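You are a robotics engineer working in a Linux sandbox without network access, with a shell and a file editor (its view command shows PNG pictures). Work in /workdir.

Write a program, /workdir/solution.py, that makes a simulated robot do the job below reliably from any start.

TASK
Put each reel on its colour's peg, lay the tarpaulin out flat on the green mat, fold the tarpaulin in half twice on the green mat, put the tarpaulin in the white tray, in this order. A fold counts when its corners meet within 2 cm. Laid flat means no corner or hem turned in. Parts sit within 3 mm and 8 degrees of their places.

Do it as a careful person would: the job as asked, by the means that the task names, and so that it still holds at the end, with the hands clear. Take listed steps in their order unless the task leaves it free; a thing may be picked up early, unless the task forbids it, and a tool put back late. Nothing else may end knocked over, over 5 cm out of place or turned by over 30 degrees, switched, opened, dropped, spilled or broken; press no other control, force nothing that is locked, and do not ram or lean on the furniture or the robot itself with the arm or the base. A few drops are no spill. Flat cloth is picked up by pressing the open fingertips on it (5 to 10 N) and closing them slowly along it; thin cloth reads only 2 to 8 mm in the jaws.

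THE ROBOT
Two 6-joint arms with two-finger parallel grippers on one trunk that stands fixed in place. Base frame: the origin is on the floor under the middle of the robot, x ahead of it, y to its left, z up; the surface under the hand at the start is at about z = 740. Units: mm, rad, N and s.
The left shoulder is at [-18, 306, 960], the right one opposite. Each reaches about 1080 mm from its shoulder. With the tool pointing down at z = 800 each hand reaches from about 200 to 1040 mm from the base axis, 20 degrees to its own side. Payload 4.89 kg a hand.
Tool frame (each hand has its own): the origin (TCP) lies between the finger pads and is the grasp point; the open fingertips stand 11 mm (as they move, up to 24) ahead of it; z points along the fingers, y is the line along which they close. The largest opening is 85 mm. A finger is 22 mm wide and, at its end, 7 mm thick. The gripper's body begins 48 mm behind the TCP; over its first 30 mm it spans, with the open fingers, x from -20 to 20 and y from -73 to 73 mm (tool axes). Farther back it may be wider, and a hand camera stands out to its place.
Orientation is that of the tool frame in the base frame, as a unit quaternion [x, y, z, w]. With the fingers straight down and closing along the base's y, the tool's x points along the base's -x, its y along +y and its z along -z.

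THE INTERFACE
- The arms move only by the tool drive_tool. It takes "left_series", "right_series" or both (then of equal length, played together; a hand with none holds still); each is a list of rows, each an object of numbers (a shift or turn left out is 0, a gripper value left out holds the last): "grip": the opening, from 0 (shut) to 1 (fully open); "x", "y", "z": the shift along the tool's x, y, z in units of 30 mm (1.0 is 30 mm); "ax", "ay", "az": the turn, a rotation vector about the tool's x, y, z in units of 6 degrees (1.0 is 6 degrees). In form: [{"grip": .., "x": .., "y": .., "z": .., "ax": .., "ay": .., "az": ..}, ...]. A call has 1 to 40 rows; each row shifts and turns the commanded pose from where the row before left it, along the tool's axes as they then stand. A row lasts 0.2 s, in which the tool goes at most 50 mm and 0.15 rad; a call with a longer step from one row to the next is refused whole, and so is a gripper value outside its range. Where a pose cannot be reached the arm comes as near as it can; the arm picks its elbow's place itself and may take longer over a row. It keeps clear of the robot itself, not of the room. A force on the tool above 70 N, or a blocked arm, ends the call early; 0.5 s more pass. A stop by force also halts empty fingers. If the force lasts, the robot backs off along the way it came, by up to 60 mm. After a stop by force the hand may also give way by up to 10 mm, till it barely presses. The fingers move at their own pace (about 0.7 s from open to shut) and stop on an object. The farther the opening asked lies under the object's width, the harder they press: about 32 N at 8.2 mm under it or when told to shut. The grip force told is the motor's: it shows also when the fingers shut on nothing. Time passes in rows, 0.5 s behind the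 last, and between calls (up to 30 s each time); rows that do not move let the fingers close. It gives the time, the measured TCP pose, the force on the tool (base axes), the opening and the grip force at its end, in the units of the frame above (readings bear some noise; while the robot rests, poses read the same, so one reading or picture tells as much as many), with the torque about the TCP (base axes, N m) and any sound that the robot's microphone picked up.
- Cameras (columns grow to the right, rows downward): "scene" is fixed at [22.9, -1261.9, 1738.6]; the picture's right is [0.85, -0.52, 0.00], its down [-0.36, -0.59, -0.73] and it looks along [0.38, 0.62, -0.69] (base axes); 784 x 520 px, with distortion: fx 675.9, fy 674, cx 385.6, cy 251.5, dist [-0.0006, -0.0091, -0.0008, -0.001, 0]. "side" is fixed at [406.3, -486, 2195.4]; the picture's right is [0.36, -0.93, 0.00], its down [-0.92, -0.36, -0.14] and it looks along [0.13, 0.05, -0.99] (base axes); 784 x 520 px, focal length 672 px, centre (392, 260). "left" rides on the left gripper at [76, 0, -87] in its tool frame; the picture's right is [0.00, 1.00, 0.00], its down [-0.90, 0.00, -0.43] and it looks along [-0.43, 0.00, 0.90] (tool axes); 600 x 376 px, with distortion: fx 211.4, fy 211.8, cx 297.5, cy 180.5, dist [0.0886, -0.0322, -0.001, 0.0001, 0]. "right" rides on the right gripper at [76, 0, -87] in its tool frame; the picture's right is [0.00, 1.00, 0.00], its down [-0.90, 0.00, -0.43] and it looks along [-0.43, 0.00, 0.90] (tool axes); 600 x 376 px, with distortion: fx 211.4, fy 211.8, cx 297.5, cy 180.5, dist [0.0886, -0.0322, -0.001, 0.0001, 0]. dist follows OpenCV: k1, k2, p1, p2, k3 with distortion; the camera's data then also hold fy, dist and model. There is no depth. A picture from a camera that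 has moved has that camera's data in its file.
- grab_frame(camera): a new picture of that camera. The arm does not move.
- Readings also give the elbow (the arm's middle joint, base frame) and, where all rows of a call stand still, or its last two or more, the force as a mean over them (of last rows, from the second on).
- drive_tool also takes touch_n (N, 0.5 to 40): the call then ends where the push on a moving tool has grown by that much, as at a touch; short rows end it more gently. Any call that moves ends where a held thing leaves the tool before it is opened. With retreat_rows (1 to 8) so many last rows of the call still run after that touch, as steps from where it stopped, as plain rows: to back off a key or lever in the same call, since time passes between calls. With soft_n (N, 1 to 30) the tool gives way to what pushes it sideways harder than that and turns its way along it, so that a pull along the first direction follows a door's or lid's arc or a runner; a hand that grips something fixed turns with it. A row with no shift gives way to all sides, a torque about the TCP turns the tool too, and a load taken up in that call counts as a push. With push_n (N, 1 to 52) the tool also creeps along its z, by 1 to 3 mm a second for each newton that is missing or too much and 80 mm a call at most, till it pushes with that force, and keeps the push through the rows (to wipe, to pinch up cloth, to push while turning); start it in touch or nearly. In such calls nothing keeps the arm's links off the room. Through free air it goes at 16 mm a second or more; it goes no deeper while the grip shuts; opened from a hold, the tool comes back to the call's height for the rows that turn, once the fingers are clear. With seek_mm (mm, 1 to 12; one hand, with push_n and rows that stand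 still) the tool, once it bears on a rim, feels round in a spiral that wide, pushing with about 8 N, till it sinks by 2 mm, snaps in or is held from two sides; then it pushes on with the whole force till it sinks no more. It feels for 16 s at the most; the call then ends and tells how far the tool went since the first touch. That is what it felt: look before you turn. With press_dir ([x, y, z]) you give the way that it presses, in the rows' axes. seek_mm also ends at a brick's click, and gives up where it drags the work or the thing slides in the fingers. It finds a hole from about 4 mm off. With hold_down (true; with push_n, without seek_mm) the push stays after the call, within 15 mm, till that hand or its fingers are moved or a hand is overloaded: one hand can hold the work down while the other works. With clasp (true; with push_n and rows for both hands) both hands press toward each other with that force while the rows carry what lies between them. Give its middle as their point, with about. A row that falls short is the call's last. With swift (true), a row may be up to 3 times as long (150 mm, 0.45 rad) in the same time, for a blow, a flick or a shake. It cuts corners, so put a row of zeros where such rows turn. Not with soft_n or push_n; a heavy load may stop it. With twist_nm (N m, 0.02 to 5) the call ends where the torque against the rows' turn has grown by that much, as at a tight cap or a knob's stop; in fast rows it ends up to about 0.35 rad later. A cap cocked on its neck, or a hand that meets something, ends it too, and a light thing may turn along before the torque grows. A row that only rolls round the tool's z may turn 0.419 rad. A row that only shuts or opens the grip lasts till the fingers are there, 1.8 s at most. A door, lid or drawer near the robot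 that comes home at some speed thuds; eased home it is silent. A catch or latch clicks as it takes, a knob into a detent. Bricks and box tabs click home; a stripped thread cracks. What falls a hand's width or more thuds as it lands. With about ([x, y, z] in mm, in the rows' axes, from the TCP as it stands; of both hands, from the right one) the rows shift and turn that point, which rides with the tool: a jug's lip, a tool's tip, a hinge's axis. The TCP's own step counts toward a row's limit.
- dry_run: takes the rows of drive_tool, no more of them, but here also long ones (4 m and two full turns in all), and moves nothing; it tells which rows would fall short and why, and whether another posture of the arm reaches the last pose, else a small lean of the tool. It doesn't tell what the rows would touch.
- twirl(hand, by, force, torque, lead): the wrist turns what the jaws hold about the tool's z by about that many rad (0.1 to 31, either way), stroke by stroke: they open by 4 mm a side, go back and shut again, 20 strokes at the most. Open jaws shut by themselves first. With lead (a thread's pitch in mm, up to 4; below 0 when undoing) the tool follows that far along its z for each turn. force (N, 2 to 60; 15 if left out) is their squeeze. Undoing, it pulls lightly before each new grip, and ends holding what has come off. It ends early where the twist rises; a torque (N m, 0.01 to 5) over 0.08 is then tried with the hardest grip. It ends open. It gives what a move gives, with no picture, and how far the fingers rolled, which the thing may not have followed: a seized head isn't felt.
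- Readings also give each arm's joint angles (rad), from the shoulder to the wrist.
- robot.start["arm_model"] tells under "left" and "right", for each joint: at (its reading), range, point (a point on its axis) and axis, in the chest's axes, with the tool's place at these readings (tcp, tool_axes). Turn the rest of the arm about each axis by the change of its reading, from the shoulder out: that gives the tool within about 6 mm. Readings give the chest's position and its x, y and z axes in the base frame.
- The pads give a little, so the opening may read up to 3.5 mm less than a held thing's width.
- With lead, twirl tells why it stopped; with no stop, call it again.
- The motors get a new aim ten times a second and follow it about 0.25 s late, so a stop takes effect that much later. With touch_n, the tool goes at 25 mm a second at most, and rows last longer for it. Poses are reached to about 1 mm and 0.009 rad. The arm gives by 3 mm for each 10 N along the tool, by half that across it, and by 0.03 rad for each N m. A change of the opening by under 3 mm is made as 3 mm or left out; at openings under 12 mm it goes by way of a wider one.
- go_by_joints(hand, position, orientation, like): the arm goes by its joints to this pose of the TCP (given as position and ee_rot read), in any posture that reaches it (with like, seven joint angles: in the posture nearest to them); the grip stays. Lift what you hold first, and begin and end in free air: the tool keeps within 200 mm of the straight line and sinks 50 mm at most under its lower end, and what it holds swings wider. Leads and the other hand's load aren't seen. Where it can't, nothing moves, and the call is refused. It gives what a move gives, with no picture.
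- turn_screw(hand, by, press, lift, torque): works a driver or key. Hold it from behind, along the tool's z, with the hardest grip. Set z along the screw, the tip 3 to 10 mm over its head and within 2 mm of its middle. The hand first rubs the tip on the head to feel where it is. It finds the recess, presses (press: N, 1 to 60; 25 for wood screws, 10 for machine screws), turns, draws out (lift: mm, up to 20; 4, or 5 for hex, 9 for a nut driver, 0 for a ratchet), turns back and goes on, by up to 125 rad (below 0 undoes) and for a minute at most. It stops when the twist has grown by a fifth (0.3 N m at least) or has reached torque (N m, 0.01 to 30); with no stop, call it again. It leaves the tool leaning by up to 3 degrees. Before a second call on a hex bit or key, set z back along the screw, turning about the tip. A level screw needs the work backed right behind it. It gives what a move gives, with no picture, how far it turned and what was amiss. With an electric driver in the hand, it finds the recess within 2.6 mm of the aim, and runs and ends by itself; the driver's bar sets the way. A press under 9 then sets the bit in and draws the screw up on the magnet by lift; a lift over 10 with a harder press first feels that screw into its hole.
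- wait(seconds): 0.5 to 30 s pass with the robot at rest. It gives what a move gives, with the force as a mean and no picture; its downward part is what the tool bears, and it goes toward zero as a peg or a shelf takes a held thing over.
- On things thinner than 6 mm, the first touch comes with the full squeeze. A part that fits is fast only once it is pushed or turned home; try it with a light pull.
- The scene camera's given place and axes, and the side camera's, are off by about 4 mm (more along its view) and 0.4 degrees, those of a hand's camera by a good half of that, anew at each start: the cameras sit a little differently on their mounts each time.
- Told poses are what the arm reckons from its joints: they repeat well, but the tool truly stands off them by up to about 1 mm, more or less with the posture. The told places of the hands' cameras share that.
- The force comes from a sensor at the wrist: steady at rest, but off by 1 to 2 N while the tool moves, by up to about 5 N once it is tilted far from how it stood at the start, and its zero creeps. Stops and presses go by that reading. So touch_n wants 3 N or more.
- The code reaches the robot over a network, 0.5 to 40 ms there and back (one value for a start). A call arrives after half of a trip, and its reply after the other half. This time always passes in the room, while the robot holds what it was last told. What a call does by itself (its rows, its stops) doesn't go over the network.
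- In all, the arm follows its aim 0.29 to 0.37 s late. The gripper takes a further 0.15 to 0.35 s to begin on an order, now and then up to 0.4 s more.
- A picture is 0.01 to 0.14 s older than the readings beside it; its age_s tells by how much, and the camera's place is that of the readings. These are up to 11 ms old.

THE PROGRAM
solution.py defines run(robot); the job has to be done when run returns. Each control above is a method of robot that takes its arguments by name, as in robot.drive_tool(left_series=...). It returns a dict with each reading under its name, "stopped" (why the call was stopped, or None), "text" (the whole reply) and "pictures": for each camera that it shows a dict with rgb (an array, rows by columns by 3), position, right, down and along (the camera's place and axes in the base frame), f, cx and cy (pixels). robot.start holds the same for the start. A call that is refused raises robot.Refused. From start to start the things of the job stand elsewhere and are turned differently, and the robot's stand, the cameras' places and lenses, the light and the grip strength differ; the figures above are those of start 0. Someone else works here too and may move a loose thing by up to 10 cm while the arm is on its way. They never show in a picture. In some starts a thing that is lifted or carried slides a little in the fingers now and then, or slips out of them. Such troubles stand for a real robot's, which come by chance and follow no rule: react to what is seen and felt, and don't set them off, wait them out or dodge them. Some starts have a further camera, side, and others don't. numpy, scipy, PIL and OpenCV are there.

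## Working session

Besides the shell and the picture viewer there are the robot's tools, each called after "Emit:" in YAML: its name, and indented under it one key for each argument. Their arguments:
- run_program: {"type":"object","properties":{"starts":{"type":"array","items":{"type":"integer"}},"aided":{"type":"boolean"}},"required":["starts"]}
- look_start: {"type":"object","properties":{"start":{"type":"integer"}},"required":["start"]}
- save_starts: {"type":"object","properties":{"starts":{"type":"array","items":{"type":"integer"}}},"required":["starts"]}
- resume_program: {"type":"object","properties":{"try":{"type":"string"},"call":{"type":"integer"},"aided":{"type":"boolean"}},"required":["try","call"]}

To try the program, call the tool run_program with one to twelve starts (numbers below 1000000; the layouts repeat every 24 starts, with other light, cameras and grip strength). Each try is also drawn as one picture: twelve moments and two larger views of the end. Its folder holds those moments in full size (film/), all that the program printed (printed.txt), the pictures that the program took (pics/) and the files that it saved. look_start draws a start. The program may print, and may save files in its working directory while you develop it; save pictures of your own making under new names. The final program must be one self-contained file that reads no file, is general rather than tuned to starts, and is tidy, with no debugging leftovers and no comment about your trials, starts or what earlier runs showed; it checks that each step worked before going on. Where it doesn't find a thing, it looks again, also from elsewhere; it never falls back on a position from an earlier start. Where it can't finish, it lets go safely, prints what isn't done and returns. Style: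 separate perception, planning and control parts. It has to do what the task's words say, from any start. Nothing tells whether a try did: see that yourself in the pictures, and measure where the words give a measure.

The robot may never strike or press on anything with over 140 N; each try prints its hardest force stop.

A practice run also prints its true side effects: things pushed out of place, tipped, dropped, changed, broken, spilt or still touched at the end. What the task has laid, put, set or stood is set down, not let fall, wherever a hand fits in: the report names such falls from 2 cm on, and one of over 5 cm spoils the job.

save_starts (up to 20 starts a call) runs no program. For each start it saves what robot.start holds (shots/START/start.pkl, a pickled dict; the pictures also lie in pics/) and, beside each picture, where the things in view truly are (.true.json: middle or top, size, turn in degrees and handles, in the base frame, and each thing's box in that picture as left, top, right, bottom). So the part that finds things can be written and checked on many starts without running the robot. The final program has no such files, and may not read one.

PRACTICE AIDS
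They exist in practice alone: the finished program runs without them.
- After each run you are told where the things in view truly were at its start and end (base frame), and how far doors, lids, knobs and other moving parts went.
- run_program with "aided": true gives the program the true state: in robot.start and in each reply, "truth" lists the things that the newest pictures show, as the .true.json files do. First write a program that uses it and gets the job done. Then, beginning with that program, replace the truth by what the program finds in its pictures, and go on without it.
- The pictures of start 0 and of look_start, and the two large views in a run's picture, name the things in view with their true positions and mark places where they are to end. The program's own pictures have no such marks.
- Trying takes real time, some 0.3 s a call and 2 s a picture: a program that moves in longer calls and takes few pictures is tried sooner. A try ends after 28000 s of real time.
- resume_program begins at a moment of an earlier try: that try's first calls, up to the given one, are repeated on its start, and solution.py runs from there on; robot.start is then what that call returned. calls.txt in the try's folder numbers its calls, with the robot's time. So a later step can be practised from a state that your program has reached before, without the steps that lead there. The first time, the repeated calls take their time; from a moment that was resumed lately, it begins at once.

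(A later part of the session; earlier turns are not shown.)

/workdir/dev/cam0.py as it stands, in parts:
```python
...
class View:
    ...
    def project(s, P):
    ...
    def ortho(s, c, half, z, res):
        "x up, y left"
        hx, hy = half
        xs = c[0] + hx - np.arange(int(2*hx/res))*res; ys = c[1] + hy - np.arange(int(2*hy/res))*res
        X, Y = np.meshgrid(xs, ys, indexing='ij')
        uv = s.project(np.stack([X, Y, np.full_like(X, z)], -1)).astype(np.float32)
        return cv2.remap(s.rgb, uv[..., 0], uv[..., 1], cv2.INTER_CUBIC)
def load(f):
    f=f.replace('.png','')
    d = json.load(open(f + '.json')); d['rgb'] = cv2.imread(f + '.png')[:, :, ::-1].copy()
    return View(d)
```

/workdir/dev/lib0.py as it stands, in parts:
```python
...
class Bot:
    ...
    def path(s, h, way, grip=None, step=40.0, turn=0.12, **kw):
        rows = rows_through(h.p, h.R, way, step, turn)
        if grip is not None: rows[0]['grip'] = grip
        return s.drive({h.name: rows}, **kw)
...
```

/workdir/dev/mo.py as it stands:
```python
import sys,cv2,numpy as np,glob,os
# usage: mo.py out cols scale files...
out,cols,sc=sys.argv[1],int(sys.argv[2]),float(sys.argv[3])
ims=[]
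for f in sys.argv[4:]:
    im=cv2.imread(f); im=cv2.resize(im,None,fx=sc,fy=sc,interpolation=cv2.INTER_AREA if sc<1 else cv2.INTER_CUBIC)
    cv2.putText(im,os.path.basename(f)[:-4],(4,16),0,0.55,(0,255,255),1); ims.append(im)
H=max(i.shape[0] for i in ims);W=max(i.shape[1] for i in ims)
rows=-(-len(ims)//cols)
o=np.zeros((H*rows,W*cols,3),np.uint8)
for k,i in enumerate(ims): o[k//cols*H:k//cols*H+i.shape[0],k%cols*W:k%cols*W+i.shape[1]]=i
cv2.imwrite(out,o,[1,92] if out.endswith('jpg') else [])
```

```bash
cd /workdir; python3 - <<'EOF'
import pickle,json,glob,numpy as np
s=pickle.load(open('shots/4/start.pkl','rb'))
print([k for k in s]); 
for k,v in s['arm_model'].items():
    print(k, json.dumps(v)[:1300])
print(s['left_joint angles'],s['left_position'],s['left_elbow'],s['right_joint angles'],s['right_position'])
for i in range(24):
    s=pickle.load(open(f'shots/{i}/start.pkl','rb'))
    T={}
    for f in glob.glob(f'shots/{i}/pics/*true.json'):
        for t in json.load(open(f))['things']: T.setdefault(t['name'],t)
    c=np.array(T['tarpaulin']['own_corners'])[:,:2]
    e=np.roll(c,-1,0)-c; L=np.linalg.norm(e,axis=1); a=np.degrees(np.arctan2(e[:,1],e[:,0]))
    ang=(np.roll(a,-1)-a)%360
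    print(i,T['green mat']['top'][:2],L.round(),ang.round(1),'c0dir',a[0].round(),T['tarpaulin']['lies_open'],T['tarpaulin']['top_z'],s['chest position'],np.round(s['left_position']),np.round(s['right_position']),'side' in s['pictures'])
EOF
```

```text
['stopped', 'text', 'clock', 'left_position', 'left_ee_rot', 'left_force', 'left_torque', 'left_opening', 'left_grasp_force', 'left_joint angles', 'left_elbow', 'right_position', 'right_ee_rot', 'right_force', 'right_torque', 'right_opening', 'right_grasp_force', 'right_joint angles', 'right_elbow', 'chest position', 'chest axes', 'pictures', 'arm_model']
left {"at": [-0.48642, -0.2707, 0.0, 2.00311, 1.73206, 1.5701, -0.48607], "range": [[-2.96706, 2.96706], [-1.65806, 1.95477], [0.0, 0.0], [0.03491, 2.86234], [-1.15192, 4.76475], [-2.96706, 2.96706], [-3.05433, 3.05433]], "point": [[60.0, 420.0, 0.0], [124.5, 298.0, 0.0], [124.5, 298.0, 0.0], [-37.2, 360.7, 409.5], [304.8, 541.6, 346.4], [364.2, 429.3, 346.4], [452.6, 476.0, 246.4]], "axis": [[0.0, 0.0, -1.0], [-0.4675, 0.884, 0.0], [0.0, 0.0, 0.0], [-0.4675, 0.884, 0.0], [0.4675, -0.884, 0.0], [0.884, 0.4675, -0.0004], [0.0, 0.0008, 1.0]], "slides": [false, false, false, false, false, false, false], "tcp": [452.6, 475.9, 104.3], "tool_axes": [[-1.0, -0.0004, 0.0], [-0.0004, 1.0, -0.0008], [0.0, -0.0008, -1.0]]}
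right {"at": [0.34976, 0.3817, 0.0, 1.46992, 1.85145, 1.5701, 0.34994], "range": [[-2.96706, 2.96706], [-1.65806, 1.95477], [0.0, 0.0], [0.03491, 2.86234], [-1.15192, 4.76475], [-2.96706, 2.96706], [-3.05433, 3.05433]], "point": [[60.0, -420.0, 0.0], [12.7, -290.4, 0.0], [12.7, -290.4, 0.0], [206.3, -359.2, 394.4], [560.2, -230.1, 285.8], [516.7, -110.8, 285.8], [610.6, -76.5, 185.8]], "axis": [[0.0, 0.0, 1.0], [-0.3427, 0.9395, 0.0], [0.0, 0.0, 0.0], [-0.3427, 0.9395, 0.0], [0.3427, -0.9395, 0.0], [-0.9395, -0.3427, 0.0001], [-0.0004, 0.0006, -1.0]], "slides": [false, false, false, false, false, false, false], "tcp": [610.5, -76.4, 43.7], "tool_axes": [[-1.0, 0.0002, 0.0004], [0.0002, 1.0, 0.0006], [-0.0004, 0.0006, -1.0]]}
[-0.487, -0.271, 0.0, 2.004, 1.731, 1.571, -0.485] [452.7, 476.0, 1064.4] [-36.9, 361.0, 1370.1] [0.349, 0.382, 0.0, 1.47, 1.852, 1.571, 0.349] [610.6, -76.5, 1003.6]
0 [636.0, -438.0] [357. 263. 360. 266.] [88.  91.5 89.1 91.3] c0dir 135.0 1.0 748.0 [-0.0, -0.2, 960.0] [ 555.  -81. 1040.] [ 468. -616.  992.] True
1 [760.0, 190.0] [346. 260. 359. 246.] [89.3 92.9 90.1 87.7] c0dir 180.0 0.98 759.0 [-0.1, 0.1, 960.0] [559. 399. 987.] [ 545. -131.  986.] True
2 [710.0, 240.0] [351. 252. 360. 269.] [83.6 93.5 88.8 94.1] c0dir 180.0 1.0 746.0 [0.0, -0.0, 960.1] [ 459.  456. 1004.] [ 560.  -10. 1044.] True
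3 [710.0, 240.0] [347. 258. 360. 258.] [86.1 93.9 89.  91. ] c0dir -180.0 1.0 764.0 [0.1, -0.2, 960.1] [ 562.  486. 1068.] [ 553.  -91. 1062.] True
4 [710.0, 290.0] [360. 270. 361. 269.] [88.1 92.1 88.1 91.7] c0dir 180.0 1.0 745.0 [0.2, 0.1, 960.0] [ 453.  476. 1064.] [ 611.  -76. 1004.] True
5 [660.0, 290.0] [353. 270. 361. 261.] [88.8 92.6 89.1 89.5] c0dir -180.0 1.0 758.0 [0.2, 0.0, 959.9] [ 442.  472. 1025.] [559.  46. 978.] True
6 [760.0, 240.0] [360. 270. 361. 269.] [88.1 92.1 88.1 91.7] c0dir 180.0 1.0 745.0 [-0.1, -0.2, 960.0] [ 488.  478. 1028.] [ 561.  -12. 1021.] True
7 [760.0, 190.0] [339. 270. 359. 245.] [91.6 92.7 92.  83.7] c0dir 179.0 1.0 754.0 [-0.1, -0.0, 960.0] [481. 432. 981.] [ 550. -109. 1077.] True
8 [560.0, 140.0] [329. 249. 361. 254.] [82.6 96.3 91.  90.1] c0dir 180.0 0.98 758.0 [0.0, 0.2, 959.8] [ 565.  346. 1016.] [ 551. -106. 1081.] True
9 [710.0, 140.0] [359. 261. 360. 267.] [86.8 92.2 88.1 92.9] c0dir 179.0 1.0 745.0 [-0.1, -0.0, 960.0] [ 635.  371. 1084.] [ 550. -107. 1012.] True
10 [710.0, 190.0] [335. 257. 361. 246.] [86.6 95.1 90.8 87.6] c0dir 179.0 0.98 764.0 [-0.1, -0.1, 960.1] [ 571.  491. 1078.] [ 560.  -25. 1073.] True
11 [810.0, 240.0] [360. 270. 361. 270.] [87.9 92.1 88.1 91.9] c0dir 179.0 1.0 745.0 [0.0, -0.0, 960.3] [ 631.  499. 1009.] [ 559.  -42. 1024.] True
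12 [710.0, 240.0] [338. 269. 361. 248.] [89.7 93.7 91.5 85.1] c0dir -174.0 1.0 748.0 [0.0, -0.1, 960.0] [ 443.  407. 1012.] [ 557.  -60. 1009.] True
13 [660.0, 190.0] [359. 268. 360. 271.] [87.5 92.  88.3 92.2] c0dir 178.0 1.0 746.0 [0.2, 0.1, 960.0] [ 504.  473. 1021.] [ 558.  -46. 1022.] True
14 [560.0, 140.0] [338. 259. 360. 257.] [86.  94.2 90.7 89.2] c0dir 180.0 1.0 764.0 [0.0, 0.2, 960.1] [ 480.  364. 1026.] [ 558.  -58. 1061.] True
15 [710.0, 240.0] [353. 262. 360. 262.] [88.4 91.7 89.9 90.1] c0dir 179.0 1.0 745.0 [0.1, 0.1, 960.1] [618. 452. 978.] [ 561.  -20. 1078.] True
16 [710.0, 140.0] [349. 256. 361. 252.] [87.5 93.1 89.6 89.8] c0dir 180.0 0.99 764.0 [-0.0, 0.1, 960.0] [569. 317. 976.] [ 544. -136. 1017.] True
17 [660.0, 290.0] [356. 270. 360. 265.] [88.6 92.2 88.7 90.5] c0dir -179.0 1.0 755.0 [0.1, 0.0, 959.9] [485. 430. 999.] [ 561.    0. 1062.] True
18 [710.0, 140.0] [344. 256. 360. 270.] [82.2 95.3 88.4 94.1] c0dir 175.0 1.0 763.0 [0.0, -0.1, 960.0] [ 555.  294. 1041.] [ 575. -143. 1018.] True
19 [560.0, 140.0] [354. 262. 358. 265.] [87.2 92.3 88.6 91.9] c0dir 180.0 1.0 750.0 [-0.1, -0.1, 960.1] [ 427.  363. 1038.] [ 558.  -54. 1069.] True
20 [710.0, 190.0] [348. 249. 361. 259.] [84.4 93.8 89.3 92.5] c0dir -180.0 1.0 754.0 [0.0, -0.2, 959.8] [548. 463. 998.] [ 559.  -44. 1067.] True
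21 [710.0, 190.0] [360. 269. 360. 269.] [88.2 91.8 88.2 91.8] c0dir 180.0 1.0 744.0 [0.1, 0.1, 959.9] [ 434.  354. 1052.] [ 558.  -57. 1033.] True
22 [660.0, 190.0] [350. 259. 358. 253.] [87.8 93.2 88.6 90.5] c0dir 180.0 0.99 766.0 [0.1, -0.2, 960.0] [480. 447. 991.] [ 646. -107.  995.] True
23 [810.0, 240.0] [351. 248. 361. 265.] [83.9 93.2 89.3 93.6] c0dir -180.0 1.0 756.0 [-0.1, -0.1, 960.0] [ 593.  432. 1026.] [ 560.  -33. 1055.] True
```

```bash
cd /workdir; cat > dev/t3.py <<'EOF'
import sys; sys.path.insert(0,'dev')
from cam0 import *
import glob
np.set_printoptions(precision=2,suppress=True,linewidth=200)
S={}
for i in range(24):
    T={}
    for f in glob.glob(f'shots/{i}/pics/*true.json'):
        for t in json.load(open(f))['things']: T.setdefault(t['name'],t)
    M=np.array(T['green mat']['top']); a=np.radians(T['green mat']['yaw']+90); u=np.array([np.cos(a),np.sin(a),0]); v=np.array([-u[1],u[0],0])
    g=np.random.default_rng(0).uniform(-1,1,(200,2))
    reg={'mat':M+np.outer(g[:,0]*150,u)+np.outer(g[:,1]*150-30,v),'tarp':M+np.outer(g[:,0]*110,u)+np.outer(g[:,1]*80+320,v),'tray':M+np.outer(g[:,0]*100+45,u)+np.outer(g[:,1]*80-335,v),'table':M+np.outer(g[:,0]*60+260,u)+np.outer(g[:,1]*200-100,v)}
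    for cam in ['scene','side','left','right']:
        V=load(f'shots/{i}/pics/000_{cam}')
        for k,P in reg.items():
            uv=V.project(P).round().astype(int); h,w=V.rgb.shape[:2]
            ok=(uv[:,0]>=0)&(uv[:,0]<w)&(uv[:,1]>=0)&(uv[:,1]<(h if cam[0]=='s' else 200))
            if ok.sum()>60: S.setdefault((k,cam),[]).append(np.median(V.rgb[uv[ok,1],uv[ok,0]],0))
for k in sorted(S):
    c=np.array(S[k]); hsv=cv2.cvtColor(c[None].astype(np.float32)/255,cv2.COLOR_RGB2HSV)[0]
    print(k,len(c)); print('   H',np.sort(hsv[:,0]).round().astype(int));print('   S',np.sort(hsv[:,1]));print('   V',np.percentile(hsv[:,2],[0,25,50,75,100]))
EOF
python3 dev/t3.py; python3 dev/mo.py dev/o.jpg 4 0.72 $(for i in 0 1 2 3 8 11 14 18; do echo shots/$i/pics/000_left.png shots/$i/pics/000_right.png; done)
```

```text
('mat', 'left') 11
   H [135 137 139 142 142 144 147 148 151 151 152]
   S [0.37 0.37 0.38 0.39 0.39 0.4  0.41 0.42 0.42 0.42 0.44]
   V [0.27 0.29 0.31 0.35 0.39]
('mat', 'right') 19
   H [137 140 142 142 143 144 146 146 147 148 148 148 149 149 150 150 151 152 152]
   S [0.44 0.45 0.46 0.46 0.47 0.47 0.47 0.48 0.48 0.48 0.49 0.49 0.49 0.49 0.5  0.5  0.51 0.52 0.52]
   V [0.2  0.26 0.29 0.31 0.36]
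('mat', 'scene') 24
   H [136 137 141 141 141 143 144 145 145 145 147 147 147 147 148 148 148 150 150 150 151 152 152 158]
   S [0.36 0.43 0.44 0.45 0.45 0.46 0.47 0.47 0.47 0.47 0.47 0.48 0.48 0.48 0.48 0.48 0.49 0.49 0.49 0.5  0.5  0.51 0.51 0.51]
   V [0.22 0.26 0.29 0.3  0.44]
('mat', 'side') 24
   H [140 141 143 143 144 145 145 145 145 145 145 145 145 146 146 147 148 149 149 151 154 154 157 159]
   S [0.41 0.42 0.43 0.43 0.44 0.45 0.45 0.45 0.45 0.45 0.45 0.46 0.46 0.46 0.46 0.46 0.47 0.48 0.48 0.48 0.49 0.49 0.51 0.53]
   V [0.25 0.28 0.29 0.3  0.36]
('table', 'scene') 24
   H [ 42  42  48  50  54  54  55  60  60  60  60  60  64  70  75  77  80  80  90 113 120 120 150 189]
   S [0.03 0.03 0.03 0.04 0.04 0.05 0.05 0.06 0.07 0.07 0.08 0.08 0.08 0.08 0.09 0.09 0.1  0.12 0.12 0.12 0.13 0.13 0.14 0.21]
   V [0.23 0.31 0.34 0.37 0.48]
('table', 'side') 24
   H [ 36  43  49  52  53  53  54  60  60  64  72  72  72  73  75  77  84  90  92  93 140 165 180 188]
   S [0.02 0.03 0.04 0.05 0.06 0.06 0.06 0.07 0.07 0.08 0.08 0.08 0.09 0.09 0.09 0.09 0.09 0.1  0.1  0.11 0.12 0.13 0.14 0.15]
   V [0.3  0.33 0.34 0.35 0.42]
('tarp', 'left') 9
   H [217 217 218 218 218 219 219 219 219]
   S [0.55 0.58 0.6  0.6  0.61 0.63 0.63 0.65 0.67]
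   V [0.31 0.33 0.35 0.39 0.41]
('tarp', 'right') 6
   H [220 220 221 221 221 222]
   S [0.4  0.45 0.45 0.47 0.49 0.52]
   V [0.29 0.33 0.35 0.38 0.41]
('tarp', 'scene') 24
   H [217 218 218 218 218 219 219 219 219 219 219 220 220 220 220 221 221 221 222 222 222 223 223 225]
   S [0.26 0.33 0.36 0.39 0.4  0.4  0.4  0.42 0.43 0.46 0.48 0.49 0.49 0.5  0.52 0.53 0.54 0.55 0.56 0.59 0.61 0.61 0.62 0.65]
   V [0.31 0.33 0.36 0.38 0.47]
('tarp', 'side') 24
   H [216 217 217 217 217 217 217 217 217 217 217 218 218 218 218 218 218 218 218 218 218 219 219 219]
   S [0.58 0.6  0.6  0.61 0.61 0.61 0.62 0.62 0.62 0.63 0.63 0.64 0.64 0.64 0.64 0.64 0.64 0.65 0.66 0.66 0.68 0.7  0.71 0.72]
   V [0.29 0.33 0.34 0.35 0.42]
('tray', 'left') 2
   H [33 37]
   S [0.13 0.18]
   V [0.91 0.93 0.95 0.97 0.99]
('tray', 'right') 10
   H [ 31  33  34  37  37  39  48  49  67 108]
   S [0.03 0.05 0.06 0.06 0.06 0.06 0.07 0.15 0.15 0.15]
   V [0.67 0.76 0.81 0.91 0.96]
('tray', 'scene') 24
   H [ 30  31  33  34  34  35  36  40  40  41  42  42  43  46  47  52  53  55  56  57  60  67 120 185]
   S [0.03 0.04 0.04 0.05 0.05 0.06 0.06 0.07 0.07 0.07 0.08 0.08 0.09 0.09 0.1  0.1  0.1  0.11 0.12 0.13 0.14 0.15 0.15 0.21]
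   V [0.54 0.73 0.79 0.85 1.  ]
('tray', 'side') 24
   H [ 31  33  33  36  37  39  39  40  41  42  42  42  48  48  49  49  51  52  53  60 159 180 185 189]
   S [0.04 0.05 0.05 0.06 0.06 0.06 0.07 0.08 0.08 0.09 0.09 0.09 0.09 0.09 0.09 0.1  0.11 0.12 0.12 0.12 0.12 0.14 0.15 0.16]
   V [0.62 0.74 0.79 0.84 0.95]
```

View /workdir/dev/o.jpg

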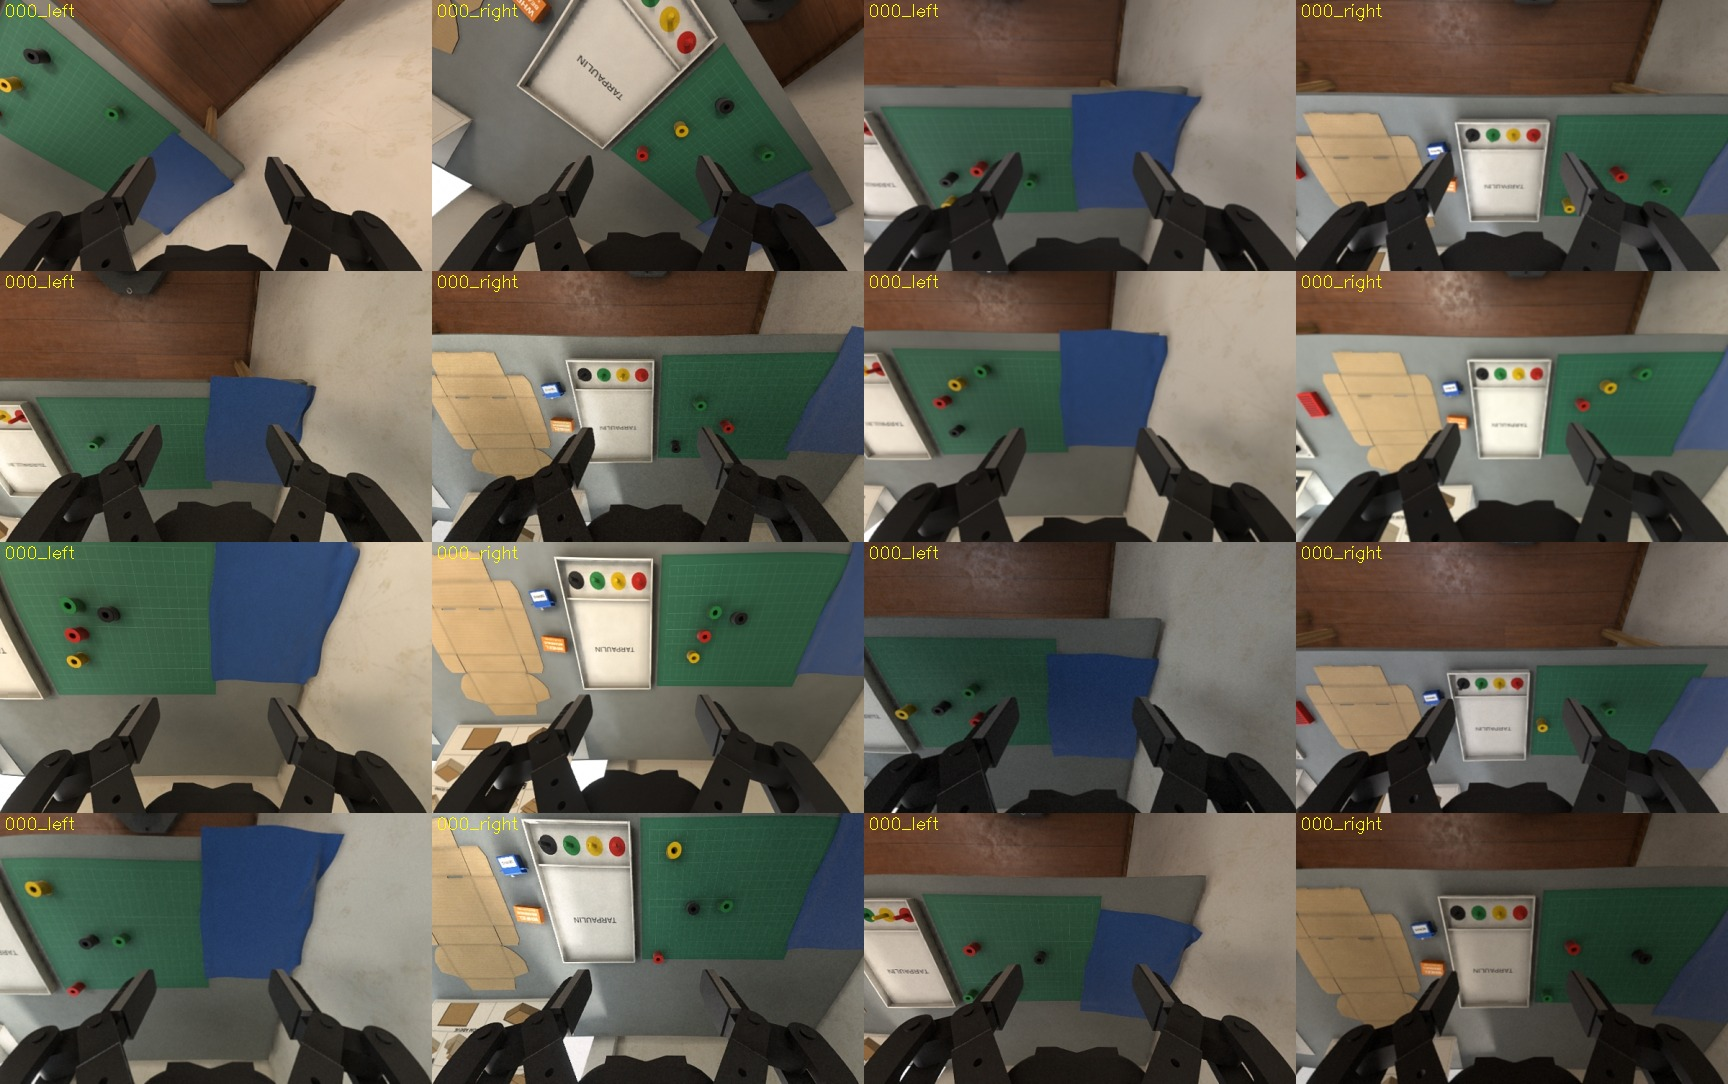

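```bash
cd /workdir; cat > dev/t4.py <<'EOF'
import json,glob,numpy as np
B={'L':np.array([60,420.]),'R':np.array([60,-420.])}
for i in range(24):
    T={}
    for f in glob.glob(f'shots/{i}/pics/*true.json'):
        for t in json.load(open(f))['things']: T.setdefault(t['name'],t)
    M=np.array(T['green mat']['top'][:2]); a=np.radians(T['green mat']['yaw']+90); u=np.array([np.cos(a),np.sin(a)]); v=np.array([-u[1],u[0]])
    s=''
    for k,c in enumerate(['black','green','yellow','red']):
        r=np.array(T[c+' strap reel']['centre'][:2]); p=M-120*u+(-335+(k-1.5)*49.2)*v
        s+=' | '+' '.join(f'{h}{np.linalg.norm(r-B[h]):4.0f}/{np.linalg.norm(p-B[h]):3.0f}' for h in B)+('*' if min(max(np.linalg.norm(r-B[h]),np.linalg.norm(p-B[h])) for h in B)>900 else ' ')
    print(f'{i:2d}',M,s)
EOF
python3 dev/t4.py
```

```text
 0 [ 636. -438.]  | L 964/1081 R 426/300  | L 922/1054 R 555/302  | L1067/1029 R 494/312  | L1179/1006 R 586/328 
 1 [760. 190.]  | L 802/863 R 869/614  | L 745/827 R1007/632  | L 889/793 R 929/653  | L 738/760 R 893/677 
 2 [710. 240.]  | L 830/792 R 911/587  | L 672/756 R 826/609  | L 768/722 R 936/635  | L 709/690 R 939/663 
 3 [710. 240.]  | L 777/792 R 894/587  | L 558/756 R 847/609  | L 617/722 R 815/635  | L 690/690 R 815/663 
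 4 [710. 290.]  | L 588/756 R 904/610  | L 842/722 R 941/635  | L 698/689 R 918/664  | L 771/659 R 969/694 
 5 [660. 290.]  | L 739/722 R 882/567  | L 669/686 R 894/594  | L 575/651 R 771/625  | L 577/619 R 847/657 
 6 [760. 240.]  | L 860/826 R 990/632  | L 700/792 R 865/653  | L 697/760 R 938/677  | L 796/729 R 887/704 
 7 [760. 190.]  | L 663/863 R 780/614  | L 715/827 R 844/632  | L 679/793 R 881/653  | L 842/760 R 886/677 
 8 [560. 140.]  | L 547/787 R 718/409  | L 572/744 R 660/430  | L 686/702 R 722/455  | L 626/661 R 690/483 
 9 [710. 140.]  | L 825/869 R 822/551  | L 639/831 R 763/567  | L 765/793 R 901/586  | L 720/757 R 747/608 
10 [710. 190.]  | L 708/830 R 866/567  | L 790/793 R 916/586  | L 745/757 R 965/609  | L 709/723 R 812/634 
11 [810. 240.]  | L 808/862 R 949/678  | L 734/829 R 966/698  | L 853/798 R 906/720  | L 824/769 R1030/746 
12 [710. 240.]  | L 747/792 R 989/587  | L 716/756 R 789/609  | L 579/722 R 856/635  | L 720/690 R 896/663 
13 [660. 190.]  | L 595/799 R 814/520  | L 751/760 R 930/541  | L 669/723 R 794/566  | L 637/687 R 866/593 
14 [560. 140.]  | L 624/787 R 700/409  | L 578/744 R 751/430  | L 571/702 R 573/455  | L 790/661 R 766/483 
15 [710. 240.]  | L 656/792 R 761/587  | L 835/756 R 927/609  | L 617/722 R 813/635  | L 821/690 R 963/663 
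16 [710. 140.]  | L 609/869 R 728/551  | L 808/831 R 803/567  | L 729/793 R 718/586  | L 828/757 R 936/608 
17 [660. 290.]  | L 642/722 R 770/567  | L 664/686 R 995/594  | L 663/651 R 919/625  | L 598/619 R 794/657 
18 [710. 140.]  | L 686/869 R 886/551  | L 904/831 R 868/567  | L 835/793 R 923/586  | L 740/757 R 753/608 
19 [560. 140.]  | L 704/787 R 755/409  | L 469/744 R 787/430  | L 616/702 R 633/455  | L 619/661 R 711/483 
20 [710. 190.]  | L 760/830 R 905/567  | L 695/793 R 725/586  | L 686/757 R 810/609  | L 689/723 R 870/634 
21 [710. 190.]  | L 562/830 R 861/567  | L 685/793 R 734/586  | L 784/757 R 873/609  | L 678/723 R 851/634 
22 [660. 190.]  | L 654/799 R 820/520  | L 806/760 R 870/541  | L 742/723 R 845/566  | L 725/687 R 908/593 
23 [810. 240.]  | L 785/862 R1029/678  | L 787/829 R 961/698  | L 870/798 R 955/720  | L 801/769 R 867/746 
```

```bash
cd /workdir; cat > dev/t5.py <<'EOF'
import sys; sys.path.insert(0,'dev')
from cam0 import *
import glob
np.set_printoptions(precision=2,suppress=True,linewidth=200)
S={}; tiles=[]
for i in range(24):
    T={}
    for f in glob.glob(f'shots/{i}/pics/*true.json'):
        for t in json.load(open(f))['things']: T.setdefault(t['name'],t)
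    V=load(f'shots/{i}/pics/000_right'); col=[]
    for c in ['black','green','yellow','red']:
        p=np.array(T[c+' strap reel']['centre'])+[0,0,13]
        o=V.ortho(p,(35,35),768,1.0); col.append(o)
        uv=V.project(p[None])[0]
        if uv[1]<205 and 10<uv[0]<590:
            a=np.arange(24)*np.pi/12
            f=lambda r:np.median(o[(35+r*np.cos(a)).astype(int),(35+r*np.sin(a)).astype(int)],0)
            S.setdefault(c,[]).append([f(10),f(30)])
    tiles.append(np.vstack(col))
cv2.imwrite('dev/o.jpg',cv2.convertScaleAbs(np.hstack(tiles)[:,:,::-1],alpha=1.5),[1,95])
for k in S:
    c=np.array(S[k]); hsv=cv2.cvtColor(c.astype(np.float32)/255,cv2.COLOR_RGB2HSV)
    print(k); print('  H',hsv[:,0,0].round(),'\n  dH',(hsv[:,0,0]-hsv[:,1,0]).round(),'\n  S',hsv[:,0,1],'\n  dS',hsv[:,0,1]-hsv[:,1,1],'\n  V/',hsv[:,0,2]/hsv[:,1,2])
EOF
python3 dev/t5.py
```

```text
black
  H [ 60.  60. 127.  51. 120.  60.  40. 140. 120.  53.  45. 137. 150. 150.] 
  dH [ -82.  -88.  -18.  -90.  -31.  -89. -109.  -11.  -31.  -86.  -95.  -14.    1.   -2.] 
  S [0.11 0.1  0.25 0.11 0.12 0.04 0.05 0.09 0.04 0.14 0.27 0.16 0.22 0.07] 
  dS [-0.37 -0.42 -0.25 -0.35 -0.36 -0.43 -0.43 -0.38 -0.48 -0.28 -0.2  -0.35 -0.31 -0.44] 
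  V/ [0.34 0.34 0.47 0.39 0.39 0.41 0.39 0.37 0.36 0.42 0.34 0.37 0.42 0.38]
yellow
  H [45. 48. 47. 47. 51. 50. 46. 47. 48. 48. 56. 47. 51. 49. 53.] 
  dH [ -97.  -97. -100.  -99.  -95.  -91.  -88. -101. -100. -101.  -94.  -90.  -99.  -91.  -99.] 
  S [0.9  0.86 0.91 0.92 0.74 0.84 0.75 0.9  0.92 0.9  0.83 0.89 0.86 0.88 0.84] 
  dS [0.44 0.39 0.4  0.45 0.26 0.38 0.32 0.44 0.46 0.43 0.36 0.44 0.39 0.39 0.35] 
  V/ [2.37 2.12 2.53 2.3  1.78 1.61 1.36 2.3  2.24 2.18 1.66 2.22 1.88 2.3  1.79]
green
  H [131. 134. 137. 135. 135. 129. 133. 127. 135. 135. 137.] 
  dH [-12. -14. -14.  -5. -16. -10. -15. -13. -12. -14. -15.] 
  S [0.6  0.62 0.61 0.56 0.64 0.56 0.63 0.59 0.62 0.65 0.66] 
  dS [0.11 0.12 0.12 0.11 0.12 0.13 0.13 0.13 0.11 0.15 0.15] 
  V/ [1.36 1.29 1.18 1.06 1.41 1.16 1.36 1.31 1.24 1.33 1.26]
red
  H [4. 5. 9. 3. 3. 4. 4. 5. 4. 6. 5. 4. 7.] 
  dH [-142. -140. -130. -147. -149. -144. -144. -132. -136. -143. -142. -148. -147.] 
  S [0.8  0.82 0.73 0.82 0.79 0.82 0.78 0.83 0.87 0.76 0.83 0.79 0.71] 
  dS [0.33 0.34 0.31 0.34 0.36 0.34 0.54 0.4  0.41 0.28 0.31 0.28 0.22] 
  V/ [1.83 1.88 1.52 2.07 2.13 2.01 1.83 2.08 2.17 1.6  1.98 1.88 1.4 ]
```

View /workdir/dev/o.jpg

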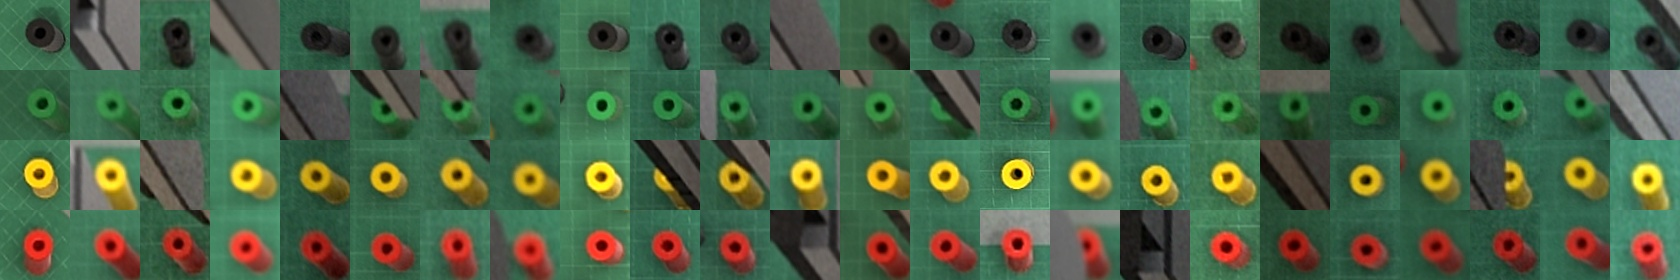

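```bash
cd /workdir; python3 - <<'EOF'
import cv2,glob,numpy as np
for f in sorted(glob.glob('runs/00[34]_start4/pics/*left.png'))[:22]:
    im=cv2.imread(f); h=cv2.cvtColor(im.astype(np.float32)/255,cv2.COLOR_BGR2HSV)
    g=(h[...,0]>115)&(h[...,0]<175)&(h[...,1]>.3)
    print(f[5:],round(g.mean(),2),np.percentile(h[...,2][g],[10,50,90]).round(2),'mean',h[...,2].mean().round(2),'p98',np.percentile(h[...,2],98).round(2))
EOF
python3 dev/mo.py dev/o.jpg 3 0.9 $(ls runs/003_start4/pics/*left.png | head -5) $(ls runs/004_start4/pics/*left.png | sed -n '1,4p')
```

```text
003_start4/pics/000_left.png 0.07 [0.3  0.35 0.39] mean 0.4 p98 0.86
003_start4/pics/004_left.png 0.15 [0.27 0.32 0.36] mean 0.41 p98 0.86
003_start4/pics/006_left.png 0.13 [0.27 0.33 0.36] mean 0.39 p98 0.85
003_start4/pics/008_left.png 0.14 [0.33 0.36 0.39] mean 0.42 p98 0.87
003_start4/pics/010_left.png 0.09 [0.26 0.28 0.32] mean 0.38 p98 0.8
003_start4/pics/013_left.png 0.55 [0.27 0.31 0.4 ] mean 0.31 p98 0.87
003_start4/pics/015_left.png 0.66 [0.24 0.29 0.38] mean 0.26 p98 0.46
003_start4/pics/017_left.png 0.23 [0.29 0.33 0.4 ] mean 0.36 p98 0.85
004_start4/pics/000_left.png 0.07 [0.3  0.35 0.39] mean 0.4 p98 0.86
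004_start4/pics/004_left.png 0.44 [0.29 0.35 0.42] mean 0.31 p98 0.51
004_start4/pics/010_left.png 0.01 [0.31 0.36 0.4 ] mean 0.41 p98 0.84
004_start4/pics/012_left.png 0.01 [0.32 0.36 0.4 ] mean 0.44 p98 0.88
004_start4/pics/015_left.png 0.01 [0.25 0.31 0.36] mean 0.44 p98 0.86
004_start4/pics/020_left.png 0.27 [0.29 0.36 0.41] mean 0.36 p98 0.91
004_start4/pics/026_left.png 0.01 [0.17 0.26 0.39] mean 0.43 p98 0.85
004_start4/pics/028_left.png 0.01 [0.17 0.26 0.39] mean 0.45 p98 0.87
004_start4/pics/031_left.png 0.01 [0.11 0.2  0.33] mean 0.46 p98 0.9
004_start4/pics/036_left.png 0.46 [0.26 0.32 0.39] mean 0.3 p98 0.58
004_start4/pics/042_left.png 0.05 [0.27 0.3  0.34] mean 0.4 p98 0.86
004_start4/pics/044_left.png 0.04 [0.28 0.31 0.35] mean 0.42 p98 0.89
004_start4/pics/047_left.png 0.02 [0.21 0.3  0.48] mean 0.42 p98 0.91
004_start4/pics/052_left.png 0.43 [0.3  0.37 0.44] mean 0.33 p98 0.65
```

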